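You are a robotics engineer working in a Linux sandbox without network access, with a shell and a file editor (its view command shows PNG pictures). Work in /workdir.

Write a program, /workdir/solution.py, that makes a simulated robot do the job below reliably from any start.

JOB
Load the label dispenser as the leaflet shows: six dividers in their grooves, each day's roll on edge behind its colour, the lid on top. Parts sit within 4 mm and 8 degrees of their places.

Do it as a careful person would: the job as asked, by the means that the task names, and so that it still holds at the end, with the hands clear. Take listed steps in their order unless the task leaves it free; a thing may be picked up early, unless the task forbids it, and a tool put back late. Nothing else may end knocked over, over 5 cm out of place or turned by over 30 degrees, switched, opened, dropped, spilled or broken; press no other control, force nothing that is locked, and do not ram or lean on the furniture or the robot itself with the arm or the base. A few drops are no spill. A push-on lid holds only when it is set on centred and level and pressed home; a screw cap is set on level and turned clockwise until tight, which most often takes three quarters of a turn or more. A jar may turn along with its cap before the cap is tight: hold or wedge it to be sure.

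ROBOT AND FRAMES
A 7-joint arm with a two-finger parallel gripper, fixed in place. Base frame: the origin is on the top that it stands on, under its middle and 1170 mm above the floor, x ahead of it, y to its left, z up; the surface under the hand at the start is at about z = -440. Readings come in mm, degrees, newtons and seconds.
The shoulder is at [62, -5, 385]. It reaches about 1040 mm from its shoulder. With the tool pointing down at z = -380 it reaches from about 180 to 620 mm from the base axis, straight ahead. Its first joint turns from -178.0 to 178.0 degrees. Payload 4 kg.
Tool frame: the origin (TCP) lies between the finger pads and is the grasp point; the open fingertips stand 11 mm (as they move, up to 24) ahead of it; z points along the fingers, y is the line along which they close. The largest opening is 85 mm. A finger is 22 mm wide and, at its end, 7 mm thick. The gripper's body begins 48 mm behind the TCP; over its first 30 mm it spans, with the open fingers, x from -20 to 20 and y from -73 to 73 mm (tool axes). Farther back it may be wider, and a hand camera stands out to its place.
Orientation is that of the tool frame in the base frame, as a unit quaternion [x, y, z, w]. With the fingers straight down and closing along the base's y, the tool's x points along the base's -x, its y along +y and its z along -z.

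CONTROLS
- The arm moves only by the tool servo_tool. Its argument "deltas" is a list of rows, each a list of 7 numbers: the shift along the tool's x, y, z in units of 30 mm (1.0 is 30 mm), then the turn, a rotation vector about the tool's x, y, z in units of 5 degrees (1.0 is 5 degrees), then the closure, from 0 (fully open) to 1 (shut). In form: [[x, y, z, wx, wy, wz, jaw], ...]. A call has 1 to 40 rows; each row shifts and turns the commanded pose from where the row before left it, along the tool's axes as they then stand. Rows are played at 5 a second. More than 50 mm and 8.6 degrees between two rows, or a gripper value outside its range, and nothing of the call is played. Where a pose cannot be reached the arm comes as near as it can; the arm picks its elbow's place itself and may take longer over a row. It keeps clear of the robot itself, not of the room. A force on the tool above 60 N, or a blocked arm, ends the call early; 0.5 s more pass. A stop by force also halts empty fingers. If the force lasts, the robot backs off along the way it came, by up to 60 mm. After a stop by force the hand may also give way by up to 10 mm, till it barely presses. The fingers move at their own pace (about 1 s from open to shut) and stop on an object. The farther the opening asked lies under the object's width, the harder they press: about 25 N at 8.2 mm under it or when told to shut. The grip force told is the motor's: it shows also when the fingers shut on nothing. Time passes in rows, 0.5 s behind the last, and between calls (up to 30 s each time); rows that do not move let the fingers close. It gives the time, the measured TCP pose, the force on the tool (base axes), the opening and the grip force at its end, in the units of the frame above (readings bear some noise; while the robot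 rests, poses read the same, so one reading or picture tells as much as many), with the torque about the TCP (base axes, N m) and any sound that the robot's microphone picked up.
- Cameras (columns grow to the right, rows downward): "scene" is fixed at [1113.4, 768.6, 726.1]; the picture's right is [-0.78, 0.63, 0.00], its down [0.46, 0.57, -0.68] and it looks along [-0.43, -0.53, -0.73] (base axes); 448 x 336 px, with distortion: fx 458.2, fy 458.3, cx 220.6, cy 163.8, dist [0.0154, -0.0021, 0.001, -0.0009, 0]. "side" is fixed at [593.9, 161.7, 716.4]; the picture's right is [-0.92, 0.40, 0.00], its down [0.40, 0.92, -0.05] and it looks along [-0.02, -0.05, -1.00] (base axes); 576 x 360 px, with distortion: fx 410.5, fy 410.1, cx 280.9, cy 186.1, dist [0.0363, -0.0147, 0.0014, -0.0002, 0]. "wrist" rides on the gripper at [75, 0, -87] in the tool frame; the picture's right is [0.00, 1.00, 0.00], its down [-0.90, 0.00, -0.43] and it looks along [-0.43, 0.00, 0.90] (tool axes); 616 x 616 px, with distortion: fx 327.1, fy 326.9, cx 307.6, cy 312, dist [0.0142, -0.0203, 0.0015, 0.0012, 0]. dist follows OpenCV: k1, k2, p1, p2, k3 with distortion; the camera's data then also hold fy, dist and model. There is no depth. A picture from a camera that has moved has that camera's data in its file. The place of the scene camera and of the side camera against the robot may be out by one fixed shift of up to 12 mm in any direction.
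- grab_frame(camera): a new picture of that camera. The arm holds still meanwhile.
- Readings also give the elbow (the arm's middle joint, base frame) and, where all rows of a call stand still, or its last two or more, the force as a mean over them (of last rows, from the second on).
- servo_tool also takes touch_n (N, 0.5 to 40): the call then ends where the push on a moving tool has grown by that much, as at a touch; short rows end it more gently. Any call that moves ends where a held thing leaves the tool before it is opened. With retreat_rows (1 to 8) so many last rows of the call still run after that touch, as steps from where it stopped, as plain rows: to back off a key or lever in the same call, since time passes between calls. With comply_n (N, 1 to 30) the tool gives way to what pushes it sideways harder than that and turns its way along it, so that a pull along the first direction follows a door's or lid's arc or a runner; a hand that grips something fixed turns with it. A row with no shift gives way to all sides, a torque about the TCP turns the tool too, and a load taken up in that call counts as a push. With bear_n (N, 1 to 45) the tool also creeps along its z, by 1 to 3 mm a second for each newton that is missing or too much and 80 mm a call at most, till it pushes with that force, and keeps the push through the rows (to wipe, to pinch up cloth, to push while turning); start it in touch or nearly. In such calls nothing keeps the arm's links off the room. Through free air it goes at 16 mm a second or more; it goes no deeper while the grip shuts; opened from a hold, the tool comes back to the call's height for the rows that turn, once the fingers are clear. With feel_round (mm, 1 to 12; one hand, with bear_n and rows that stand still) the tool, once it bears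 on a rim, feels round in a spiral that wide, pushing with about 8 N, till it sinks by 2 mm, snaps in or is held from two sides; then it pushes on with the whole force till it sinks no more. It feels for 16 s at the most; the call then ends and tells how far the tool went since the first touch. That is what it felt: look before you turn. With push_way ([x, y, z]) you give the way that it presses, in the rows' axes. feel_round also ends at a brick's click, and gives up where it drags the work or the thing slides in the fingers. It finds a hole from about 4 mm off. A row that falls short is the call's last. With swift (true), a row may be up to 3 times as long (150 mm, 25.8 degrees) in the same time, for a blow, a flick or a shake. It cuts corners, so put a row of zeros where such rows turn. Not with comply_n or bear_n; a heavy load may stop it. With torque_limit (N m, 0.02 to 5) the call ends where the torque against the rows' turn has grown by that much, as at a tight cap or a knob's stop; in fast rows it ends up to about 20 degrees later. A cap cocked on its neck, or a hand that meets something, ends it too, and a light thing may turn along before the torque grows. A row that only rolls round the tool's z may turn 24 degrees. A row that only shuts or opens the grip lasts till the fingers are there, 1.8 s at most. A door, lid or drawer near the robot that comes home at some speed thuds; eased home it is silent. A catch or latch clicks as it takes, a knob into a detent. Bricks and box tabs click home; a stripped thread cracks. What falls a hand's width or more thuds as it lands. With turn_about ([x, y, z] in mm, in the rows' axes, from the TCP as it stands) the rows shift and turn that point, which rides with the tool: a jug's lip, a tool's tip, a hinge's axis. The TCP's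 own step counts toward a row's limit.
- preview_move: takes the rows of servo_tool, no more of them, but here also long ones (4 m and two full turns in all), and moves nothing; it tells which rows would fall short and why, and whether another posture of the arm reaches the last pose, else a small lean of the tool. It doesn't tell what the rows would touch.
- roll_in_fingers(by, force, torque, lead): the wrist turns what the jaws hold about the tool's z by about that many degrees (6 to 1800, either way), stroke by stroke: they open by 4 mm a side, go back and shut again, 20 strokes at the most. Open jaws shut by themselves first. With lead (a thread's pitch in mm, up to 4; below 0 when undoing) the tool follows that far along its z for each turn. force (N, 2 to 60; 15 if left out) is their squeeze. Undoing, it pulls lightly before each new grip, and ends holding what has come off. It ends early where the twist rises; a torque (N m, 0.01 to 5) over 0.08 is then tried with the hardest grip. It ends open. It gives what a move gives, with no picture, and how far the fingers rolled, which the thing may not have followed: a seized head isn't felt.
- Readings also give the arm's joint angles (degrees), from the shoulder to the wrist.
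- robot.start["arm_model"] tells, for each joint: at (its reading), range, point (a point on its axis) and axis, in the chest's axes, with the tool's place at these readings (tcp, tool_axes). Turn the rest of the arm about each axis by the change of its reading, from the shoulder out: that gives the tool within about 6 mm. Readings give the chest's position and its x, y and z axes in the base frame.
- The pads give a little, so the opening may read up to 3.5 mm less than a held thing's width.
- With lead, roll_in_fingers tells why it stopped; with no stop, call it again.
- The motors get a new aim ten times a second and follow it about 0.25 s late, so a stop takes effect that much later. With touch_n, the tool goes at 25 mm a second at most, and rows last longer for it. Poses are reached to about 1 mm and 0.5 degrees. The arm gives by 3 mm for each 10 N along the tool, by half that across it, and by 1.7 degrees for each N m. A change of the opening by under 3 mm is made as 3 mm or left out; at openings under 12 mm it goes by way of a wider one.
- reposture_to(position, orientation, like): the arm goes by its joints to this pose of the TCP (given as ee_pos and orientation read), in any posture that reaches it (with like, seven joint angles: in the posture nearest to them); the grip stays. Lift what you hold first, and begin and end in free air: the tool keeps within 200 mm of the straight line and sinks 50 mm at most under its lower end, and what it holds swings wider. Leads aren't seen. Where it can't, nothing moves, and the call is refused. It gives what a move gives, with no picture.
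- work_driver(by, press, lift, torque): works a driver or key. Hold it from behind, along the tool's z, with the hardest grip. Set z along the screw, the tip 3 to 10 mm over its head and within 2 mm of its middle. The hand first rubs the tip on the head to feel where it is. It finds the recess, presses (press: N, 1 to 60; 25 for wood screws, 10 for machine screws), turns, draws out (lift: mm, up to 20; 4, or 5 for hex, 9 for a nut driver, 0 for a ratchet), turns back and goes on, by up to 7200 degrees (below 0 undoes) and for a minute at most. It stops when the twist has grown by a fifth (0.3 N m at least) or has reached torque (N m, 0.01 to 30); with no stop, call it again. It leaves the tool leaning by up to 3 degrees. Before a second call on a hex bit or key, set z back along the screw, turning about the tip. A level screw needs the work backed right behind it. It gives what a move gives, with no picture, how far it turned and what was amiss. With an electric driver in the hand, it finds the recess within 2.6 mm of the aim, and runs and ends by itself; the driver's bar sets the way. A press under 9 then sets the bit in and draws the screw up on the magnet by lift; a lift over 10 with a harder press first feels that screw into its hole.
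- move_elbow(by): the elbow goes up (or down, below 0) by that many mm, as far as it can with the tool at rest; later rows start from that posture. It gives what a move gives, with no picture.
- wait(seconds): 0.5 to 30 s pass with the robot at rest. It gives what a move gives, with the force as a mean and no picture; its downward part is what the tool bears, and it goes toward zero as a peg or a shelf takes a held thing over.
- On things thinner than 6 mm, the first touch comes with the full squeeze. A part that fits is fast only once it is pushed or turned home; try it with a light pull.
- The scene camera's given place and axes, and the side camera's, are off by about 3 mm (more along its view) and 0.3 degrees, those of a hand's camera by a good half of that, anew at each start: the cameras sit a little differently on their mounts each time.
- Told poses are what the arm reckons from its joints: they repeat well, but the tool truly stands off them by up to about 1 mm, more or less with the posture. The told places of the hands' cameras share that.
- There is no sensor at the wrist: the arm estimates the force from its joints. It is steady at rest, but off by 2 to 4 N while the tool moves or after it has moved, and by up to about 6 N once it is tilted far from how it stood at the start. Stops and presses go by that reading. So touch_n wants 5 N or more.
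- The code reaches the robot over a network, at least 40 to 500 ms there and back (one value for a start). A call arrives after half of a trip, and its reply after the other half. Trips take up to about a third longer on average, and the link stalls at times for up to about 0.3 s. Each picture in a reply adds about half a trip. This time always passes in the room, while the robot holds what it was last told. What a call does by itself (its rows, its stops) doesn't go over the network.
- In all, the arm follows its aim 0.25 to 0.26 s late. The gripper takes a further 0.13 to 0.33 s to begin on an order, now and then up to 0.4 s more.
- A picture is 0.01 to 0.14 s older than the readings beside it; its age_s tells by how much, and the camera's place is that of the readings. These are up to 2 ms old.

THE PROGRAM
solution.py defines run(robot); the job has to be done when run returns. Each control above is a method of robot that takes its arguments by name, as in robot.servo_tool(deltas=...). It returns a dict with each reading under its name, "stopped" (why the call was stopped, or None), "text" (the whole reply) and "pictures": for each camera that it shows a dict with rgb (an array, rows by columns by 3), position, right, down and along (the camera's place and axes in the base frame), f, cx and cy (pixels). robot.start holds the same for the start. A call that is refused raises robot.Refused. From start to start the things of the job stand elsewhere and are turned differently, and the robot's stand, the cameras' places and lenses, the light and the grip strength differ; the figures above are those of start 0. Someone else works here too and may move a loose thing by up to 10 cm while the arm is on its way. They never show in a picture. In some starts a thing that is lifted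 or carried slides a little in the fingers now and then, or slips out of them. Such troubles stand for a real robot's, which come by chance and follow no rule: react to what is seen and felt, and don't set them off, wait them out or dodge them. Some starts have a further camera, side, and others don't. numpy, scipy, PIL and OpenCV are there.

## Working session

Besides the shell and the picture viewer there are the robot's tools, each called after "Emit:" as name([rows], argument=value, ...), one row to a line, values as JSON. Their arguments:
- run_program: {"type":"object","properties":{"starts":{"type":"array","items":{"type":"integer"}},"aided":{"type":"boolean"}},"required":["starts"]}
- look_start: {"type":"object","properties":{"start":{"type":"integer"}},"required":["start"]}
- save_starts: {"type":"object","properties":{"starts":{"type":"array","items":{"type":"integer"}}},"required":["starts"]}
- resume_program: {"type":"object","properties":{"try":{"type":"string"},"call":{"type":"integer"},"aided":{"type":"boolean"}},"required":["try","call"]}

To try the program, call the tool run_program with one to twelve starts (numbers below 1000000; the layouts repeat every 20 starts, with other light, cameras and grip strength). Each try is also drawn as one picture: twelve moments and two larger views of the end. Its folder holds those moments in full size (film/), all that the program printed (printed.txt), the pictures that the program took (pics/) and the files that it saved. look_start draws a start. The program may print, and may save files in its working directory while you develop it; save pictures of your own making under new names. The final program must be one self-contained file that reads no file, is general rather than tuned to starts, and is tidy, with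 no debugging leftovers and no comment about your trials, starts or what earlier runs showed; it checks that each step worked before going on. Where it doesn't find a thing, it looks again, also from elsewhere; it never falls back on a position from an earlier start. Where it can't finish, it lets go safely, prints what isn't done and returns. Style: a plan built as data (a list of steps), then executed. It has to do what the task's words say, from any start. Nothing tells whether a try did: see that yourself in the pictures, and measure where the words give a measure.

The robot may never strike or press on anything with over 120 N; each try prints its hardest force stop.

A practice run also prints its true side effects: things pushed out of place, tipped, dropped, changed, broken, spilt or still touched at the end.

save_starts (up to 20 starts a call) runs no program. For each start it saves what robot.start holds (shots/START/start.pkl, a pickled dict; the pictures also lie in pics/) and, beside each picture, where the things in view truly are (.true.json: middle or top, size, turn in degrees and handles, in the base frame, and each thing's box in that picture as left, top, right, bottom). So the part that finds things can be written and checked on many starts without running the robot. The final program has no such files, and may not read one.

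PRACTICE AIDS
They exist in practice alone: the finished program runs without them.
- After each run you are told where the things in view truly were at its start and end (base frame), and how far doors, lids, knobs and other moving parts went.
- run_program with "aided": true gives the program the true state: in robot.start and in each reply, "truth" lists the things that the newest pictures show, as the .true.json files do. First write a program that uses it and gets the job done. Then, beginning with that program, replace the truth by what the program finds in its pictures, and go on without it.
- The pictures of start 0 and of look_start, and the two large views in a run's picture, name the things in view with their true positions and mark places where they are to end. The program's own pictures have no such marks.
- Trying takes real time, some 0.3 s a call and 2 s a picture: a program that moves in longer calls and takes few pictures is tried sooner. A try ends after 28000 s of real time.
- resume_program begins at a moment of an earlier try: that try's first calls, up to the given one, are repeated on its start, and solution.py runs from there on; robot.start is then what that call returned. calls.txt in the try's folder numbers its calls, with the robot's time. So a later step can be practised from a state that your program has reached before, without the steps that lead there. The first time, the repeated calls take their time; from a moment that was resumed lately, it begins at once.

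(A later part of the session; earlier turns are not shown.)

```bash
cd /workdir; cat src/f_grips.py
```

```text
# ---------------------------------------------------------------------------- grips

MOST_LEAN, TRANSFER_COST = 62.0, 60.0


@dataclass
class Grip:
    """The tool's pose in a part's frame as it takes the part, and as it then holds it.

    give: by how many degrees the tool may be askew as it takes the part.
    shifts: whether it moves the part so much as it shuts that the part has to stand free.
    """
    take: np.ndarray
    hold: np.ndarray
    width: float
    opening: float
    cost: float
    give: float = 0.0
    shifts: bool = False


def pinch(tips, heading, lean, width):
    return tool_pose(tips, heading, lean) @ pose_of(-fingertip(width) * Z)


def divider_grips():
    """By its faces. To reach far, the hand goes off the middle and leans a little out of the divider's plane."""
    for heading, lean, aside, height, tilt in itertools.product(
            (-90, 90), range(-30, 31, 3), (-18, -9, 0, 9, 18), (3, 11), (-20, -14, *range(-8, 9, 2), 14, 20)):
        tips = np.array([0, aside, height])
        hold = pinch(tips, heading, lean * X, 3)
        cost = abs(lean) + 1.5 * abs(aside) + 2 * height + 6 * abs(tilt)
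        yield Grip(turned(hold, tilt * Y, tips), hold, 3, max(20, 1.6 * abs(tilt)), cost, shifts=abs(tilt) > 8)


def roll_grips():
    """Across its round side, so that the fingers fit between the dividers."""
    for heading, lean, spin in itertools.product((0, 180), range(-24, 25, 2), range(-20, 21, 5)):
        hold = pose_of(turn=lean * X) @ pinch(-9 * Z, heading, 0 * X, 55)
        yield Grip(pose_of(turn=spin * X) @ hold, hold, 55, 72, abs(lean) + 2 * abs(spin))


def lid_grips():
    """By the sides of its handle, or else by the handle's ends."""
    for heading, lean in itertools.product((0, 90, 180, 270), range(-24, 25, 3)):
        width = 60 if heading % 180 else 14
        hold = pinch((18 + abs(lean) / 6) * Z, heading, lean * level(heading + 90), width)
        yield Grip(hold, hold, width, width + 17, abs(lean) + width / 2)


def other_divider_grips():
    """By its faces from any side, or across two edges with the fingers' leading corners just past it.

    Fingertips that stand square on it and barely pass it hold poorly.
    """
    for heading, lean, y, z in itertools.product((-90, 90), range(0, 360, 15), (-26, -13, 0, 13, 26), (-19, 0, 19)):
        hold = pinch((0, y, z), heading, lean * X, 3)
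        depth = -apply(inverse(hold), DIVIDER.points[::4])[:, 2].min() + fingertip(3)
        yield Grip(hold, hold, 3, 13, abs(depth - 28) / 2, 10)
    for (closing, along, width), side, angle, place, (past, cost) in itertools.product(
            [(Y, Z, DIVIDER_WIDTH), (Z, Y, DIVIDER_HEIGHT)], (-1, 1), range(0, 360, 15), (-15, 0, 15), [(1.4, 12), (6, 4), (11, 0)]):
        cosine, sine = level(angle)[:2].round(6)
        ahead, normal = cosine * X + sine * along, np.copysign(X, cosine)
        axes = np.column_stack([np.cross(side * closing, ahead), side * closing, ahead])
        corner = 11 * np.sign(axes[:, 0] @ normal) * axes[:, 0]
        hold = pose_of(place * along + past * normal - corner - fingertip(width) * ahead, axes)
        loose = past < 2 and sine == 0
        yield Grip(hold, hold, width, width + 10, 8 + cost + 70 * loose + abs(place) / 5, past - 1)


def other_roll_grips():
    """Across its round side from any angle, or by its faces."""
    for heading, lean, past, spin in itertools.product((0, 180), range(-90, 91, 15), (0, 4, 9), range(0, 360, 15)):
        hold = pose_of(turn=lean * Y) @ pinch(-past * Z, heading, 0 * X, 55)
        yield Grip(pose_of(turn=spin * X) @ hold, hold, 55, 66, 2 * (9 - past), 10)
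    for heading, lean, past, spin in itertools.product((-90, 90), (-25, 0, 25), (-8, 4), range(0, 360, 15)):
        hold = pose_of(turn=lean * X) @ pinch(-past * Z, heading, 0 * X, ROLL_WIDTH)
        yield Grip(pose_of(turn=spin * X) @ hold, hold, ROLL_WIDTH, 36, 10 - past, 8)


@dataclass
class Kind:
    """How one kind of part is handled.

    rests: how it may be put down on the table, upright first, each with how far it may drop into that.
    entry: how deep it sinks into its place. slack: how far short of that it counts as seated.
    release: by how much the fingers open to let go. in_hand_spread: how it may shift in them.
    """
    grips: list
    other_grips: list
    rests: list
    entry: float
    slack: float
    release: float
    in_hand_spread: tuple = None


LYING = [(np.eye(4), 0), (FLAT, 10), (inverse(FLAT), 10)]
KINDS = {
    DIVIDER: Kind(list(divider_grips()), list(other_divider_grips()),
                  LYING + [(pose_of(turn=turn * X), 0) for turn in (90, 270)], RIM - FLOOR, 4, 12),
    ROLL: Kind(list(roll_grips()), list(other_roll_grips()), LYING, END_TOP - FLOOR, 12, 6, (1.5, 0.5, 3, 0, 1.5, 1)),
    LID: Kind(list(lid_grips()), [], LYING[:1], LID_SKIRT, 4, 20, (1.5, 1, 3, 1, 1.5, 0.7)),
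}


def backed_off(part, grip):
    """The tool's pose from which it goes straight at a part."""
    points = apply(inverse(grip.take), part.shape.points)
    nearest = points[np.abs(points[:, :2]).max(1) < 40, 2].min()
    return part.pose @ grip.take @ pose_of((nearest - fingertip(grip.width) - 24) * Z)


def cheapest(options, count=None):
    """The first few (cost, ...) options that are possible at all, in the order of their cost."""
    return sorted(itertools.islice((option for option in options if option[0] < np.inf), count), key=lambda option: option[0])


@dataclass(eq=False)
class Stations:
    """Poses, all the same way up, in which a part may be put down to be gripped anew.

    drop: how far it may drop into them. onward: for each, the cost of loading the part from there.
    """
    poses: np.ndarray
    costs: np.ndarray
    drop: float = 0.0
    raised: bool = False
    upright: bool = False

    def __post_init__(self):
        self.onward = np.full(len(self.poses), np.inf)


class Planner:
    """Chooses grips that the arm can reach and, for a part that has gone astray, that the hand has room for."""

    def __init__(self, arm, bench, part, goal):
        self.arm, self.bench, self.part, self.goal, self.kind = arm, bench, part, goal, KINDS[part.shape]
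        self.others = [thing for thing in bench.known if thing is not part]
        self.inner = min(off_axis(apply(thing.pose, thing.shape.points)).min() for thing in self.others)

    @functools.lru_cache
    def terrains(self, with_others):
        """What surely stands on the table, and what may."""
        return self.bench.floor.terrain(1.6, self.others if with_others else []), self.bench.floor.terrain(5)

    def strain(self, tools, grip, wary=True):
        """The costs of many poses of the tool, by their lean, their twist and what may stand under the hand.

        If wary, it keeps a margin from the things known and from the end of the arm's reach.
        """
        lean, twist, wrists = lean_angle(tools), np.abs(self.arm.twist(tools)), wrist_of(tools)
        beyond = np.abs(self.bench.beyond_sector(wrists))
        possible = (lean < MOST_LEAN) & (self.arm.spare(tools) > (9 if wary else 5))
        possible &= (beyond < 8) & (off_axis(wrists) > self.inner - 130)
        costs = np.where(possible, lean / 3 + np.maximum(0, twist - 120) / 4 + 5 * beyond, np.inf)
        if possible.any():
            points = apply_each(tools[possible], hand_corners(grip.opening, grip.width))
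            sure, feared = self.bench.floor.headroom(points, np.array(self.terrains(wary)))
            unwound = np.abs(self.arm.postures(tools[possible])[:, 4]) < 125
            costs[possible] += np.where(unwound & (sure > 0), np.maximum(0, -feared) / 3, np.inf)
        return costs

    def gap(self, tool, opening, closing_to):
        """How near the hand comes to the table and to the other things."""
        return nearness(hand_shape(opening, closing_to), tool, self.others, self.bench.table)[1].min()

    def exact_strain(self, tool, grip):
        """The cost of one pose of the tool, with the things round it taken as they are shaped."""
        cost = self.strain(tool[None], grip, False)[0]
        for opening in (grip.width, grip.opening):
            gap = self.gap(tool, opening, grip.width) if cost < np.inf else 0
            cost += 2 * max(0, 4 - gap) + 25 * max(0, -0.5 - gap) if gap > -2 else np.inf
        return cost

    def missed(self, tool):
        """The cost of trying again what has not worked before."""
        return 25 * sum(np.hypot(*apart(tool, earlier)) < 25 for _, earlier in self.part.misses)

    def risk(self, grip, pose):
        """The cost of gripping the part at a pose."""
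        tool, hand = pose @ grip.take, hand_shape(grip.opening, grip.opening)
        cost = self.exact_strain(tool, grip) + self.missed(tool)
        part = replace(self.part, pose=pose)
        fits = cost < np.inf and nearness(hand, tool, [part], -np.inf)[1].min() > -0.5
        return cost if fits and self.arm.spare(backed_off(part, grip)) > 0 else np.inf

    def loading_grip(self):
        """A grip with which the part can go straight to its place, or None."""
        pose, grips = self.part.pose, [grip for grip in self.kind.grips if self.part.astray or not grip.shifts]
        tools = np.array([[pose @ grip.take, self.goal @ grip.hold] for grip in grips])
        spare, twist = self.arm.spare(tools), np.abs(self.arm.twist(tools)).max(1)
        costs = [grip.cost for grip in grips] + 12 * np.maximum(0, 10 - spare).sum(1) + twist / 10 + np.maximum(0, twist - 120)
        options = cheapest(zip(np.where(spare.min(1) > 0, costs, np.inf), grips))
        if self.part.astray:
            options = cheapest(((cost + 2 * self.risk(grip, pose), grip) for cost, grip in options), 60)
        return options[0][1] if options else None

    def resting_poses(self):
        """Yields each way of putting the part down on the plane z = 0, and how far it may drop into that."""
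        for turn, drop in self.kind.rests:
            yield shifted(turn, -apply(turn, self.part.shape.points)[:, 2].min() * Z), drop

    def table_stations(self):
        """Yields the stations on bare spots of the table."""
        floor = self.bench.floor
        room = floor.room(self.others)
        spots = floor.grid[::3, ::3][room[::3, ::3] > 18]
        spots = spots[(self.bench.beyond_sector(spots) == 0) & (off_axis(spots) > self.inner - 20)
                      & (np.linalg.norm(spots - self.arm.shoulder, axis=1) < FARTHEST + WRIST_LENGTH + 20)]
        places = [pose_of(spot, yaw * Z) for spot in spots[::len(spots) // 120 + 1] for yaw in range(0, 360, 15)]
        for rest, drop in self.resting_poses():
            poses = np.reshape(places, (-1, 4, 4)) @ rest
            margin = room[floor.cells(apply_each(poses, self.part.shape.points[::6]))].min(1)
            yield Stations(poses[margin > 8], np.maximum(0, 30 - margin[margin > 8]), drop, upright=rest[2, 2] > 0.9)

    def raised_stations(self):
        """Yields the stations of a divider across the tops of two standing ones. Up there the hand can lean farther."""
        rows = [[thing.pose for thing in holder.contents if thing.shape is DIVIDER] for holder in (self.bench.rack, self.bench.dispenser)]
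        tops = [shifted(one, (other[:3, 3] - one[:3, 3]) / 2 + DIVIDER_HEIGHT / 2 * Z)
                for row in rows for one, other in itertools.combinations(row, 2) if apart(one, other)[0] < 40]
        for rest, drop in self.resting_poses() if tops and self.part.shape is DIVIDER else ():
            foot = apply(rest, DIVIDER.points)
            foot = foot[foot[:, 2] < 0.5]
            yaws = [yaw for yaw in range(0, 360, 30) if min((foot @ level(-yaw)).max(), (foot @ level(180 - yaw)).max()) > 20.5]
            poses = np.array([top @ pose_of(turn=yaw * Z) @ rest for top in tops for yaw in yaws])
            yield Stations(poses, np.full(len(poses), 10.0 if drop else 20.0), raised=True, upright=rest[2, 2] > 0.9)

    def station_costs(self, groups, grip):
        """Yields for a grip: stations, which of them suit it, at what costs, and whether it can also take the part there."""
        for stations in groups:
            tools, low = stations.poses @ grip.hold, 0
            if len(tools) == 0 or lean_angle(tools[0]) > MOST_LEAN:
                continue
            if stations.raised:
                costs = self.strain(tools, grip, False) + np.where(self.arm.spare(tools) > 9, 0, np.inf)
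                for k in np.flatnonzero(costs < np.inf):
                    costs[k] = self.exact_strain(tools[k], grip)
            else:
                low = self.bench.table - 0.5 - apply(tools[0], hand_corners(grip.width, grip.width))[:, 2].min()
                costs = self.strain(tools, grip) if low < stations.drop else np.inf
            suited = np.flatnonzero(costs < np.inf)
            if len(suited):
                yield stations, suited, (costs + stations.costs)[suited], low <= 0

    def links(self):
        """For each of the other grips, the best stations to go to: (cost of all the rest of the way, station).

        Works backwards: the way on from a station is a loading grip, or a transfer and the way on from there.
        """
        groups = [*self.table_stations(), *self.raised_stations()]
        for grip, stations in itertools.product(self.kind.grips[::7], (stations for stations in groups if stations.upright)):
            if self.arm.spare(self.goal @ grip.hold) > 9:
                stations.onward = np.minimum(stations.onward, grip.cost / 3 + self.strain(stations.poses @ grip.take, grip))
        links = [(grip, list(self.station_costs(groups, grip))) for grip in self.kind.other_grips]
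        for grip, ends in 3 * links:
            best = min(((stations.onward[suited] + costs).min() for stations, suited, costs, _ in ends), default=np.inf)
            for stations, suited, costs, _ in (end for end in ends if end[3]):
                stations.onward[suited] = np.minimum(stations.onward[suited], TRANSFER_COST + grip.cost + costs + best)
        return [(grip, cheapest((stations.onward[suited[k]] + costs[k], stations.poses[suited[k]])
                                for stations, suited, costs, _ in ends for k in np.argsort(stations.onward[suited] + costs)[:40:10]))
                for grip, ends in links]

    def ways_from(self, pose):
        """(cost, grip, station) for each way of bringing the part from a pose to a better one, the cheapest first."""
        options = []
        for grip, ways in self.links:
            if ways and lean_angle(pose @ grip.take) < MOST_LEAN:
                take = self.arm.reachable(pose @ grip.take, fingertip(grip.width)) if grip.give > 1 else pose @ grip.take
                taken = replace(grip, take=inverse(pose) @ take)
                askew = apart(taken.take, grip.take)[1]
                cost = grip.cost + 2 * askew + self.risk(taken, pose) if askew <= grip.give + 0.1 else np.inf
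                options += [(cost + more, taken, station) for more, station in ways[:3]]
        return cheapest(options)

    def transfer(self):
        """For a part that cannot be loaded as it lies: a grip and a station to bring it to, or None."""
        for cost, grip, station in self.ways_from(self.part.pose):
            note("transfer", self.part.name, cost, 0, grip.width, self.part.pose @ grip.take, station, station @ grip.hold)
            return grip, station
        return None

    def can_slide(self, shift):
        """Whether nothing stands in the way of the part."""
        shape, floor = self.part.shape, self.bench.floor
        poses = [shifted(self.part.pose, share * shift + 2 * Z) for share in np.linspace(0, 1, 2 + int(np.linalg.norm(shift) / 3))]
        return floor.depth[floor.cells(apply(poses[-1], shape.points))].max() == 0 and all(
            nearness(shape, pose, self.others, -np.inf)[1].min() > -1 for pose in poses[2:])

    def drag(self):
        """For a part that cannot be gripped as it lies: where shut fingers press on it, and how far they drag it."""
        part, presses, options = self.part, [], []
        points = apply(part.pose, part.shape.points * (1, 0.75, 0.75))
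        points = points[~hidden(points + Z, part.position + 900 * Z, [(part.pose, part.shape.solids)])]
        for point, heading in itertools.product(points[::len(points) // 12 + 1], range(0, 360, 45)):
            tool = self.arm.reachable(pinch(point + 2 * Z, heading, 0 * X, 0), fingertip(0))
            press = Grip(inverse(part.pose) @ tool, inverse(part.pose) @ tool, 0, 0, (point[2] - points[:, 2].min()) / 2)
            presses.append((press.cost + self.exact_strain(tool, press) + self.missed(tool), press))
        for shift in (length * level(way) for length in (18, 40, 80, 150) for way in range(0, 360, 20)):
            pose = shifted(part.pose, shift)
            onward = cheapest(((cost + self.exact_strain(pose @ press.take, press), press) for cost, press in cheapest(presses)), 3)
            if onward and self.can_slide(shift):
                then = min([600 + np.linalg.norm(pose[:3, 3] - self.arm.shoulder)] + [way[0] for way in self.ways_from(pose)])
                options.append((onward[0][0] + then + np.linalg.norm(shift) / 4, onward[0][1], shift))
        if not options:
            raise Trouble(f"the hand cannot get at the {part.name}")
        note("drag", cheapest(options)[0][0], part.pose @ cheapest(options)[0][1].take, cheapest(options)[0][2])
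        return cheapest(options)[0][1:]
```

```bash
cd /workdir; cat src/g_job.py src/z_dev.py; python rc.py 023/6 | cut -c1-220 | head -70
```

```text
# ---------------------------------------------------------------------------- handling

NUDGES = sorted(itertools.product((0, 0.9, -0.9, 1.8, -1.8), (0, 1.1, -1.1, 2.2, -2.2, 3.3, -3.3)),
                key=lambda nudge: np.hypot(2.6 * nudge[0], nudge[1]))[:23]
TOUCH, CARRY_HEIGHT, MOST_REGRIPS = 7.0, 96.0, 4


def sits(pose, goal):
    distance, angle = apart(pose, goal)
    return distance < 3.5 and angle < 6


class Loader:
    """Takes parts and sets them into the dispenser."""

    def __init__(self, arm, bench):
        self.arm, self.bench = arm, bench
        self.part, self.grip, self.held, self.origin = None, None, None, None

    def follow(self, thing, view):
        """Makes sure that a thing stands where it stood. If it has been moved, learns where to and starts anew."""
        found = self.bench.track(thing, view)
        distance, angle = apart(thing.pose, found.pose)
        if found.merit < FOUND:
            self.bench.overviews = []
            if self.part is not None:
                self.put_back()
            self.bench.find(thing, self.bench.dispenser.position)
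            raise Trouble(f"the {thing.name} had to be looked for")
        thing.move_to(found.pose)
        if distance > 12 or angle > 6:
            raise Trouble(f"the {thing.name} has been moved")

    def approach(self, part, grip):
        """Goes to a part, and makes sure from afar and from near that it stands where it stood."""
        arm, bench, holder = self.arm, self.bench, self.bench.holder_of(part) or part
        aside = part.pose[:3, 0] * np.sign(part.pose[:3, 0] @ (bench.dispenser.position - part.position))
        arm.opening = grip.opening
        bench.travel(bench.above(shifted(part.pose @ grip.take, 50 * aside)))
        views = [arm.view()]
        self.follow(holder, views[0])
        arm.move(arm.reachable(shifted(backed_off(part, grip), 25 * aside)))
        views.append(arm.view())
        self.follow(holder, views[1])
        found = fit(part.shape, part.pose, views, (1.5, 1.5, 0.4, 0.3, 0.3, 1.5), bench.bodies(part))
        note("part", part.name, found)
        if found.merit < 0.8 * FOUND:
            part.astray = True
            raise Trouble(f"the {part.name} is not where it was")
        part.pose = found.pose
        arm.move(backed_off(part, grip))

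    def take(self, planner, grip):
        arm, bench, part = self.arm, self.bench, planner.part
        if part.astray:
            part.misses.append((part.pose, part.pose @ grip.take))
            arm.opening = grip.opening
            bench.travel(backed_off(part, grip))
        else:
            self.approach(part, grip)
        start, tool, part.astray = arm.aim, part.pose @ grip.take, True
        short = arm.feel(tool, 8)
        note("down", short)
        if grip.width > 55 and planner.gap(tool, grip.width, grip.width) < 1.5:
            advance = fingertip(grip.width) - fingertip(grip.opening)
            arm.feel(tool @ pose_of((advance + 3) * Z), 6, 2)
            note("ground", inverse(tool) @ arm.pose, advance)
            arm.move(arm.aim @ pose_of((1 - advance) * Z))
        if short > 4:
            arm.move(start, stride=12)
            raise Trouble(f"the fingers met something above the {part.name}")
        arm.grip(0)
        note("gripped", arm.width)
        if not max(1, grip.width - 4) < arm.width < grip.width + 2:
            arm.grip(grip.opening)
            arm.move(start, stride=12)
            raise Trouble(f"the fingers missed the {part.name}")
        holder = bench.holder_of(part)
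        if holder:
            holder.contents.remove(part)
        self.part, self.grip, self.held, self.origin, part.misses = part, grip, inverse(grip.hold), arm.aim, []
        arm.move(shifted(arm.aim, 22 * Z), stride=8)

    def still_held(self):
        return self.part is not None and self.arm.width > max(1, self.grip.width - 5)

    def look_in_hand(self):
        """A picture in which the held part is measured anew, since it may have slid."""
        part, view = self.part, self.arm.view()
        if not self.still_held():
            raise Trouble(f"the {part.name} has slipped out of the fingers")
        taken = inverse(self.grip.hold)
        if part.shape is DIVIDER:
            measured = divider_in_hand(view, taken)
        else:
            fits = [fit(part.shape, view.tool @ taken @ pose_of(-drop * Z), [view], KINDS[part.shape].in_hand_spread) for drop in (0, 6)]
            found = max(fits, key=lambda found: found.merit)
            note("hand fit", found)
            measured = inverse(view.tool) @ found.pose if found.merit > 0.8 * FOUND else self.held
        distance, angle = apart(self.held, measured)
        if distance > 2.3 or angle > 2:
            self.held = measured
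        part.pose = view.tool @ self.held
        note("held", part.name, inverse(taken) @ self.held, part.pose, inverse(taken) @ measured)
        return view

    def carry_height(self, *poses):
        """How high the tool has to be, turned as in these poses, for the held part to pass over everything."""
        return CARRY_HEIGHT + max(pose[2, 3] - apply(pose @ self.held, self.part.shape.points)[:, 2].min() for pose in poses)

    def carry(self, goal):
        self.bench.travel(goal, self.carry_height(self.arm.aim, goal, tool_pose(0 * X, 0)))

    def sighting_pose(self, pose):
        """A pose above the given one from which the held part hides little of the dispenser."""
        if self.part.shape is not LID:
            return self.bench.above(pose, self.carry_height(pose))
        across = self.bench.dispenser.pose[:3, 1]
        return self.bench.above(shifted(pose, (150 if abs(pose[:3, 1] @ across) > 0.7 else 100) * across), 240)

    def set_in(self, place):
        """Lowers the held part into its place by touch, and lets go once it is all the way down."""
        arm, bench, part, kind = self.arm, self.bench, self.part, KINDS[self.part.shape]
        dispenser = bench.dispenser

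        def tool_at(x, y, z):
            return dispenser.pose @ pose_of((x, y, z)) @ place @ inverse(self.held)

        self.carry(self.sighting_pose(tool_at(0, 0, 0)))
        view = self.look_in_hand()
        known = dispenser.pose
        self.follow(dispenser, view)
        self.refine_dispenser(view)
        if part.shape is LID and apart(known, dispenser.pose)[0] < 4:
            dispenser.move_to(known)
        self.carry(bench.above(tool_at(0, 0, 0), self.carry_height(tool_at(0, 0, 0))))
        for x, y in NUDGES:
            arm.move(tool_at(x, y, kind.entry + 20))
            view = self.look_in_hand()
            if part.shape is not LID:
                self.follow(dispenser, view)
                self.refine_dispenser(view)
            arm.move(tool_at(x, y, kind.entry + 12))
            short = arm.feel(tool_at(x, y, -2), TOUCH) - 2
            note("seat", part.name, (x, y), short, arm.state["wrist_force"])
            if short < kind.slack:
                part.pose = dispenser.pose @ place
                dispenser.contents.append(part)
                return self.let_go(min(self.grip.width + kind.release, FULL_OPENING), 42)
            arm.move(shifted(arm.aim, 10 * Z), stride=8)
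        self.put_back()
        raise Trouble(f"the {part.name} does not go in")

    def refine_dispenser(self, view):
        dispenser = self.bench.dispenser
        found = fit(DISPENSER, dispenser.pose, [view], (1, 1, 0.3, 0.05, 0.05, 0.5), self.bench.bodies(dispenser))
        note("refine", found)
        if found.merit > 0.8 * FOUND:
            dispenser.move_to(found.pose)

    def let_go(self, opening, retreat):
        self.arm.grip(opening)
        self.part = None
        self.arm.move(self.arm.aim @ pose_of(-retreat * Z), stride=12)

    def set_down(self, tool):
        """Lowers the held part by touch to where the tool is at about this pose, and lets go."""
        self.arm.move(shifted(tool, 14 * Z), stride=12)
        self.arm.feel(shifted(tool, -4 * Z), 5, 2)
        note("set down", inverse(tool) @ self.arm.pose)
        self.part.pose = self.arm.pose @ self.held
        self.let_go(self.grip.opening, 55)

    def put_back(self):
        """Returns the held part to where it was taken."""
        tool = self.origin @ inverse(self.grip.hold) @ inverse(self.held)
        self.carry(shifted(tool, 45 * Z))
        self.set_down(tool)

    def drag(self, part, press, shift):
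        """Drags a part along under the shut fingertips."""
        arm, tool = self.arm, part.pose @ press.take
        part.misses.append((part.pose, tool))
        arm.opening = 0
        self.bench.travel(shifted(tool, 25 * Z))
        short = arm.feel(shifted(tool, -8 * Z), 5, 3)
        note("pressed", short)
        if short < 16:
            arm.play(arm.route(arm.aim, [shifted(arm.aim, shift)], 4, False), bear_n=5)
            arm.aim, part.pose = arm.pose, shifted(part.pose, shift)
        arm.move(shifted(arm.aim, 25 * Z), stride=12)

    def rearrange(self, planner):
        """Brings a part that lies badly into a better pose."""
        arm, part, way = self.arm, planner.part, planner.transfer()
        if way is None:
            return self.drag(part, *planner.drag())
        grip, station = way
        self.take(planner, grip)
        self.carry(shifted(station @ grip.hold, 40 * Z))
        view = arm.view()
        found = fit(part.shape, view.tool @ self.held, [view], SKETCHES[part.shape].spread)
        note("loose", found, grip.hold @ inverse(view.tool) @ found.pose)
        if found.merit > FOUND and grip.width > 3:
            self.held = inverse(view.tool) @ found.pose
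        self.set_down(station @ inverse(self.held))

    def check(self, part, place):
        """Looks whether a part that has been let go sits in its place."""
        arm, bench, views = self.arm, self.bench, []
        above = bench.above(arm.aim, 240 if part.shape is LID else CLEAR_HEIGHT)
        for aside in (45, -45):
            bench.travel(arm.reachable(shifted(above, aside * bench.dispenser.pose[:3, 0])))
            views.append(arm.view())
            if part.shape is not LID:
                self.follow(bench.dispenser, views[-1])
                self.refine_dispenser(views[-1])
            goal = bench.dispenser.pose @ place
            spread = (1.2, 2, 2, 0 if part.shape is ROLL else 2, 1.5, 1)
            fits = [fit(part.shape, shifted(goal, high * Z), views, spread, bench.bodies(part)) for high in (0, 9, 18)]
            found = max(fits, key=lambda found: found.merit - 0.01 * apart(found.pose, goal)[0])
            note("check", part.name, found, inverse(goal) @ found.pose)
            if found.merit > 0.8 * FOUND and sits(found.pose, goal):
                return
        raise Trouble(f"the {part.name} does not sit in its place")

    def load(self, part, place):
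        """Brings a part into its place from wherever it is."""
        bench, remap = self.bench, True
        if self.part is not None and self.arm.spare(bench.dispenser.pose @ place @ inverse(self.held)) < 0:
            self.put_back()
        for _ in range(MOST_REGRIPS):
            if self.part is not None:
                self.set_in(place)
                return self.check(part, place)
            if part.astray:
                bench.locate(part, remap)
                if sits(part.pose, bench.dispenser.pose @ place):
                    return bench.dispenser.contents.append(part)
            planner = Planner(self.arm, bench, part, bench.dispenser.pose @ place)
            grip = planner.loading_grip()
            if grip:
                self.take(planner, grip)
            elif part.astray:
                self.rearrange(planner)
                remap = False
            else:
                part.astray = True
        raise Trouble(f"the {part.name} is not to be gripped as it has to be")

    def load_divider(self, k):
        self.load(self.bench.dividers[k], pose_of((PITCH * (k - 2.5), 0, FLOOR + DIVIDER_HEIGHT / 2)))

    def load_roll(self, k):
        self.load(self.bench.rolls[k], pose_of((PITCH * (k - 3), 0, FLOOR + ROLL_RADIUS)))

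    def load_lid(self):
        self.load(self.bench.lid, pose_of((END_TOP - LID_SKIRT) * Z))

    def recover(self):
        """After trouble: notes a part that has slipped, puts back one that cannot be loaded as it is held, and rises."""
        if self.part is not None and not self.still_held():
            self.part.pose, self.part = self.arm.pose @ self.held, None
        elif self.part is not None and not any(self.grip is grip for grip in KINDS[self.part.shape].grips):
            self.put_back()
        self.stand_clear()

    def stand_clear(self):
        if self.bench.table is not None and self.arm.aim[2, 3] < self.bench.table + CLEAR_HEIGHT:
            self.arm.move(self.bench.above(self.arm.aim), stride=16)

    def withdraw(self):
        """Gives up: returns what is held, or else lowers it where it is, and takes the hand clear."""
        def lower():
            self.arm.feel(self.bench.above(self.arm.aim, 20), TOUCH)
            self.let_go(self.grip.opening, 55)

        for way in (self.put_back, lower):
            with contextlib.suppress(Trouble, self.arm.robot.Refused):
                if self.still_held():
                    way()
        with contextlib.suppress(Trouble, self.arm.robot.Refused):
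            self.stand_clear()


# ---------------------------------------------------------------------------- the plan

ATTEMPTS = 10


@dataclass
class Step:
    title: str
    action: callable
    arguments: tuple = ()


def make_plan(bench, loader):
    return [
        Step("find the dispenser", bench.find_dispenser),
        Step("read the colour strip", bench.read_strip),
        Step("find the rolls", bench.find_rolls),
        Step("find the lid", bench.find_lid),
        Step("find the dividers", bench.find_dividers),
        *(Step(f"stand divider {k + 1} in its groove", loader.load_divider, (k,)) for k in range(6)),
        *(Step(f"stand the {day} roll in its bay", loader.load_roll, (k,)) for k, day in enumerate(DAYS)),
        Step("put the lid on", loader.load_lid),
        Step("take the hand clear", loader.stand_clear),
    ]


def execute(step, loader, robot):
    """Tries a step until it has worked. Returns whether it has."""
    for attempt in range(ATTEMPTS):
        note("step", step.title)
        try:
            if attempt:
                loader.recover()
            step.action(*step.arguments)
            return True
        except (Trouble, robot.Refused) as trouble:
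            print(f"Trying to {step.title}: {trouble}")
            note("TROUBLE", str(trouble))
    return False


def run(robot):
    arm = Arm(robot)
    bench = Bench(arm)
    loader = Loader(arm, bench)
    plan = make_plan(bench, loader)
    for number, step in enumerate(plan):
        if not execute(step, loader, robot):
            loader.withdraw()
            print("Not done: " + "; ".join(left.title for left in plan[number:]) + ".")
            return
    print("The dispenser is loaded and its lid is on.")
import pickle as _pickle, time as _time, traceback as _tb
_LOG = []
_ROBOT = [None]


def note(*args):
    _LOG.append(("note", _ROBOT[0].n, [("fit", a.pose, a.support, a.count) if isinstance(a, Fit) else a for a in args]))


def _pack(pictures):
    return {c: {**p, "rgb": cv2.imencode(".png", np.asarray(p["rgb"]))[1]} for c, p in (pictures or {}).items()}


_DROPS = 2
_WHEN = (12, 26)
_CAP = 330
_POOL = range(3)
_LAST = 5 + 3
_TEST = {}
_execute, _make_plan = execute, make_plan


def make_plan(bench, loader):
    return _make_plan(bench, loader)[:_LAST]


def execute(step, loader, robot):
    _TEST["limit"] = robot.n + _CAP
    return _execute(step, loader, robot)


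_init = Loader.__init__


def _loader_init(self, arm, bench):
    _init(self, arm, bench)
    rnd = np.random.default_rng(int(np.asarray(arm.robot.start["pictures"]["wrist"]["rgb"]).sum()))
    _TEST.update(loader=self, rnd=rnd, victims=set(rnd.choice(_POOL, _DROPS, replace=False)))


Loader.__init__ = _loader_init


def _maybe_drop(kw):
    loader, rnd = _TEST["loader"], _TEST["rnd"]
    rows, bench = kw["deltas"], loader.bench
    if loader.part is None or len(kw) > 1:
        return False
    index = (bench.dividers + bench.rolls + [bench.lid]).index(loader.part)
    if index not in _TEST["victims"]:
        return False
    k = _TEST.setdefault(index, int(rnd.integers(*_WHEN)))
    _TEST[index] -= len(rows)
    if k >= min(len(rows), 33):
        return False
    k = max(k, 0)
    _TEST["victims"].remove(index)
    jaw = min(1, 1 - (loader.grip.width + 7) / 85)
    kw["deltas"] = rows[:k] + [row[:6] + [jaw] for row in rows[k:k + 3]] + [[0] * 6 + [jaw]] * 2 + [[0] * 6 + [1]] * 2
    note("DROP", loader.part.name, k, len(rows))
    return True


class _Proxy:
    def __init__(self, robot):
        self._r, self.start, self.Refused, self.n = robot, robot.start, robot.Refused, 0

    def __getattr__(self, name):
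        def call(**kw):
            self.n += 1
            if self.n > _TEST.get("limit", 999):
                raise RuntimeError("call cap")
            dropped = name == "servo_tool" and _maybe_drop(kw)
            r = getattr(self._r, name)(**kw)
            if dropped:
                r = {**r, "stopped": "test drop"}
            _LOG.append((name, self.n, kw, {k: v for k, v in r.items() if k != "pictures"}, _pack(r.get("pictures"))))
            return r
        return call


_run = run


def run(robot):
    _ROBOT[0] = _Proxy(robot)
    _LOG.append(("start", 0, {}, {k: v for k, v in robot.start.items() if k != "pictures"}, _pack(robot.start.get("pictures"))))
    try:
        _run(_ROBOT[0])
    except Exception:
        print(_tb.format_exc()[-700:])
    finally:
        _pickle.dump(_LOG, open("log.pkl", "wb"))
40   DROP divider 4 12
71 located divider [534, 77, -419] n[-0.1, 0.01, 1.0] up-0.08 credit 1.12 err [0, 0, 0]
75   transfer c264 n0 w75 [533, 77, -411] lean6>-4 hd25 -> [513, 310, -373] n[0.0, 0.0, 1.0] up0.00 [513, 310, -365] lean0>-106 hd74
75   down 0.38
78   gripped 74.90
83   loose 0.57 [-6.9, -1.0, 1.0, -0.7, -0.4, -2.7]
84 >> in row 5: the held thing left the tool; the commanded pose is now t  5 [511, 311, -345] lean3>-26 hd75 [34, 110, -6, 43, 18, 26, 27]
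113   forget divider <0.20 n659 [507.0, 294.7, -404.2, 75.0]>
113   forget divider <0.22 n615 [516.1, 325.4, -403.9, 75.3]>
155 located divider [567, 36, -390] n[-1.0, -0.03, 0.0] up1.00 credit 0.62 err [-42, -29, 15]
160   down 0.56
161   gripped 0.00
163 TROUBLE the fingers missed the divider
239 located divider [567, 27, -387] n[-1.0, -0.03, 0.02] up-1.00 credit 0.70 err [-42, -38, 18]
245   transfer c252 n0 w3 [567, 52, -347] lean30>-90 hd92 -> [540, 405, -337] n[-0.96, 0.27, 0.0] up0.00 [529, 366, -312] lean60>74 hd74
245   down 0.51
246   gripped 0.00
248 TROUBLE the fingers missed the divider
320 located divider [566, 48, -387] n[-1.0, -0.03, 0.0] up1.00 credit 0.74 err [-43, -17, 18]
325   down 0.55
326   gripped 0.00
328 TROUBLE the fingers missed the divider
```

```bash
cd /workdir; cat show.py rc.py; python lg.py 023/5 75 105 | cut -c1-250; ls runs/023_start5 runs/023_start5/film
```

```text
from dv import *
import sys
d=glob.glob('runs/'+sys.argv[1].replace('/','_start'))[0]
L=load(d); V=views_of(L)
lo,hi=int(sys.argv[2]),int(sys.argv[3]); cols=int(sys.argv[4]) if len(sys.argv)>4 else 4; sc=float(sys.argv[5]) if len(sys.argv)>5 else .5
ims=[]
for n,v in V.items():
    if lo<=n<=hi:
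        nxt=[e[2] for e in L if e[0]=='note' and e[2][0]=='located' and n<=e[1]<=n+6]
        items=[]
        if nxt:
            nm=nxt[0][1]; items=[(DIVIDER if nm=='divider' else LID if nm=='lid' else ROLL,nxt[0][2])]
        ims.append(label(draw(v,items,1),str(n)))
montage(ims,cols,'v/a.png',sc)
from lg import *
def tl(T): return f"{T[:3,3].round().astype(int).tolist()} lean{lean_angle(T):.0f}>{bearing(T[:3,2]):.0f} hd{heading_of(T):.0f}"
def pp(T): return f"{T[:3,3].round().astype(int).tolist()} n{T[:3,0].round(2).tolist()} up{T[2,2]:.2f}"
d=glob.glob('runs/'+sys.argv[1].replace('/','_start'))[0]; lo,hi=(int(sys.argv[2]),int(sys.argv[3])) if len(sys.argv)>2 else (0,9999)
truth=[]; on=False; best=0
for e in raw(d):
    if e[0]!='note':
        if e[0]=='grab_frame' and e[3].get('truth'): truth=(e[3]['truth']+truth)[:80]
        if lo<=e[1]<=hi and e[0]=='servo_tool':
            s=e[3].get('stopped') or ''; r=[l[40:130] for l in e[3]['text'].split('\n') if 'out of reach' in l]
            if (s and 'as much' not in s and 'test' not in s) or r:
                T=pose_of(e[3]['ee_pos'],Rotation.from_quat(e[3]['orientation']).as_matrix())
                print(e[1],'>>',s[8:75],r or '',len(e[2]['deltas']),tl(T),np.round([v for k,v in e[3].items() if 'joint' in k and 'angle' in k][0]).astype(int).tolist())
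        continue
    n=e[2]
    if n[0]=='DROP' or n[0]=='TROUBLE': on=True
    if n[0]=='sighting': best=max(best,n[2])
    if not lo<=e[1]<=hi or not on: best=0 if n[0]=='located' else best; continue
    if n[0]=='located':
        t=min(truth,key=lambda t:np.linalg.norm(t['centre']-n[2][:3,3]),default=None)
        print(e[1],'located',n[1],pp(n[2]),f'credit {best:.2f}',t and f"err {(n[2][:3,3]-t['centre']).round().astype(int).tolist()}"); best=0
    elif n[0]=='transfer': last=n
    elif n[0]=='drag': lastd=n
    elif n[0]=='pressed': print(e[1],f'  drag c{lastd[1]:.0f}',tl(lastd[2]),fmt(lastd[3]),'short',fmt(n[1]))
    elif n[0]=='down':
        if 'last' in dir() and last: print(e[1],f'  transfer c{last[2]:.0f} n{last[3]} w{last[4]:.0f}',tl(last[5]),'->',pp(last[6]),tl(last[7])); last=None
        print(e[1],'  down',fmt(n[1]))
    elif n[0]=='TROUBLE':
        if 'last' in dir() and last: print(e[1],f'  (transfer c{last[2]:.0f} n{last[3]} w{last[4]:.0f}',tl(last[5]),'->',pp(last[6]),tl(last[7])); last=None
        if 'arm stopped' not in n[1]: print(e[1],'TROUBLE',n[1])
    elif n[0] in('DROP','gripped','set down','forget'): print(e[1],' ',*[fmt(a) for a in n])
    elif n[0]=='loose': print(e[1],'  loose',f'{n[1][2]:.2f}',fmt(n[2]))
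    elif n[0]=='check':
        if np.linalg.norm(n[3][:3,3])<3.5 and n[2][2]>.4: print(e[1],'OK'); on=False
75 down 0.68
76 ground [-0.2, 0.3, 3.4, -0.4, -0.2, 0.0] 3.91
78 gripped 74.80
85 loose <0.68 n137 [530.9, 286.8, -337.3, -150.4]> [3.5, 0.3, 2.0, 1.2, -1.6, -1.5]
87 set down [-0.4, -0.2, 1.5, -0.0, -0.2, 0.1]
102 forget divider <0.29 n659 [525.7, 273.5, -403.3, 74.4]>
102 forget divider <0.27 n615 [534.7, 304.7, -405.1, 74.7]>
102 sighting divider 0.65 [524.7, 267.4, -402.2, 13.8, -12.9, 72.7]
102 sighting divider 0.64 [570.8, 295.1, -407.9, 15.8, 119.2, 121.1]
102 sighting divider 0.55 [571.2, 290.5, -399.8, -12.6, -123.9, 108.0]
102 sighting divider 0.52 [571.5, 280.7, -402.8, 23.4, 173.8, -2.0]
runs/023_start5:
calls.txt
film
film.png
log.pkl
pics
printed.txt
solution.py

runs/023_start5/film:
00_0s.png
01_24s.png
02_47s.png
03_74s.png
04_99s.png
05_160s.png
06_229s.png
07_309s.png
08_413s.png
09_561s.png
10_725s.png
11_890s.png
```

```bash
cd /workdir; python show.py 023/5 80 102 3 0.7; cp v/a.png v/b.png; python show.py 023/6 80 113 3 0.7; cat runs/023_start5/printed.txt; sed -n 75,104p runs/023_start5/calls.txt
```

```text
Trying to stand divider 1 in its groove: the arm stopped: test drop
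Trying to stand divider 1 in its groove: the fingers missed the divider
Trying to stand divider 1 in its groove: the fingers missed the divider
Trying to stand divider 1 in its groove: the fingers missed the divider
Trying to stand divider 1 in its groove: the fingers missed the divider
 for eye in eyes]
            ~~~~~~~~~~~~^^^^^^^^^^^^^^^^^^^^^^^^^^^^^^^^^^^^^^^^^^^^^^^^^^^^^^^^^^^^^^^^^^^^^^^^^^^^^^^^^^^^^
  File "solution.py", line 1140, in look_at
    self.travel(pose)
    ~~~~~~~~~~~^^^^^^
  File "solution.py", line 1120, in travel
    arm.move(up)
    ~~~~~~~~^^^^
  File "solution.py", line 1028, in move
    stopped = self.play(poses + poses[-1:])
  File "solution.py", line 1017, in play
    self.state = self.robot.servo_tool(deltas=rows_through(part, self.opening), **options)
                 ~~~~~~~~~~~~~~~~~~~~~^^^^^^^^^^^^^^^^^^^^^^^^^^^^^^^^^^^^^^^^^^^^^^^^^^^^
  File "solution.py", line 2079, in call
    raise RuntimeError("call cap")
RuntimeError: call cap

75 156.0 s servo_tool
76 157.7 s servo_tool
77 158.6 s servo_tool
78 160.5 s servo_tool
79 162.3 s servo_tool
80 163.9 s servo_tool
81 172.2 s reposture_to
82 175.2 s servo_tool
83 179.2 s reposture_to
84 179.9 s servo_tool
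85 180.0 s grab_frame
86 181.6 s servo_tool
87 184.3 s servo_tool
88 185.7 s servo_tool
89 187.8 s servo_tool
90 190.0 s servo_tool
91 196.2 s reposture_to
92 197.2 s servo_tool
93 198.1 s servo_tool
94 198.2 s grab_frame
95 201.2 s servo_tool
96 201.3 s grab_frame
97 203.7 s servo_tool
98 203.8 s grab_frame
99 204.6 s servo_tool
100 207.0 s servo_tool
101 208.1 s servo_tool
102 208.2 s grab_frame
103 229.2 s servo_tool
104 229.2 s grab_frame
```

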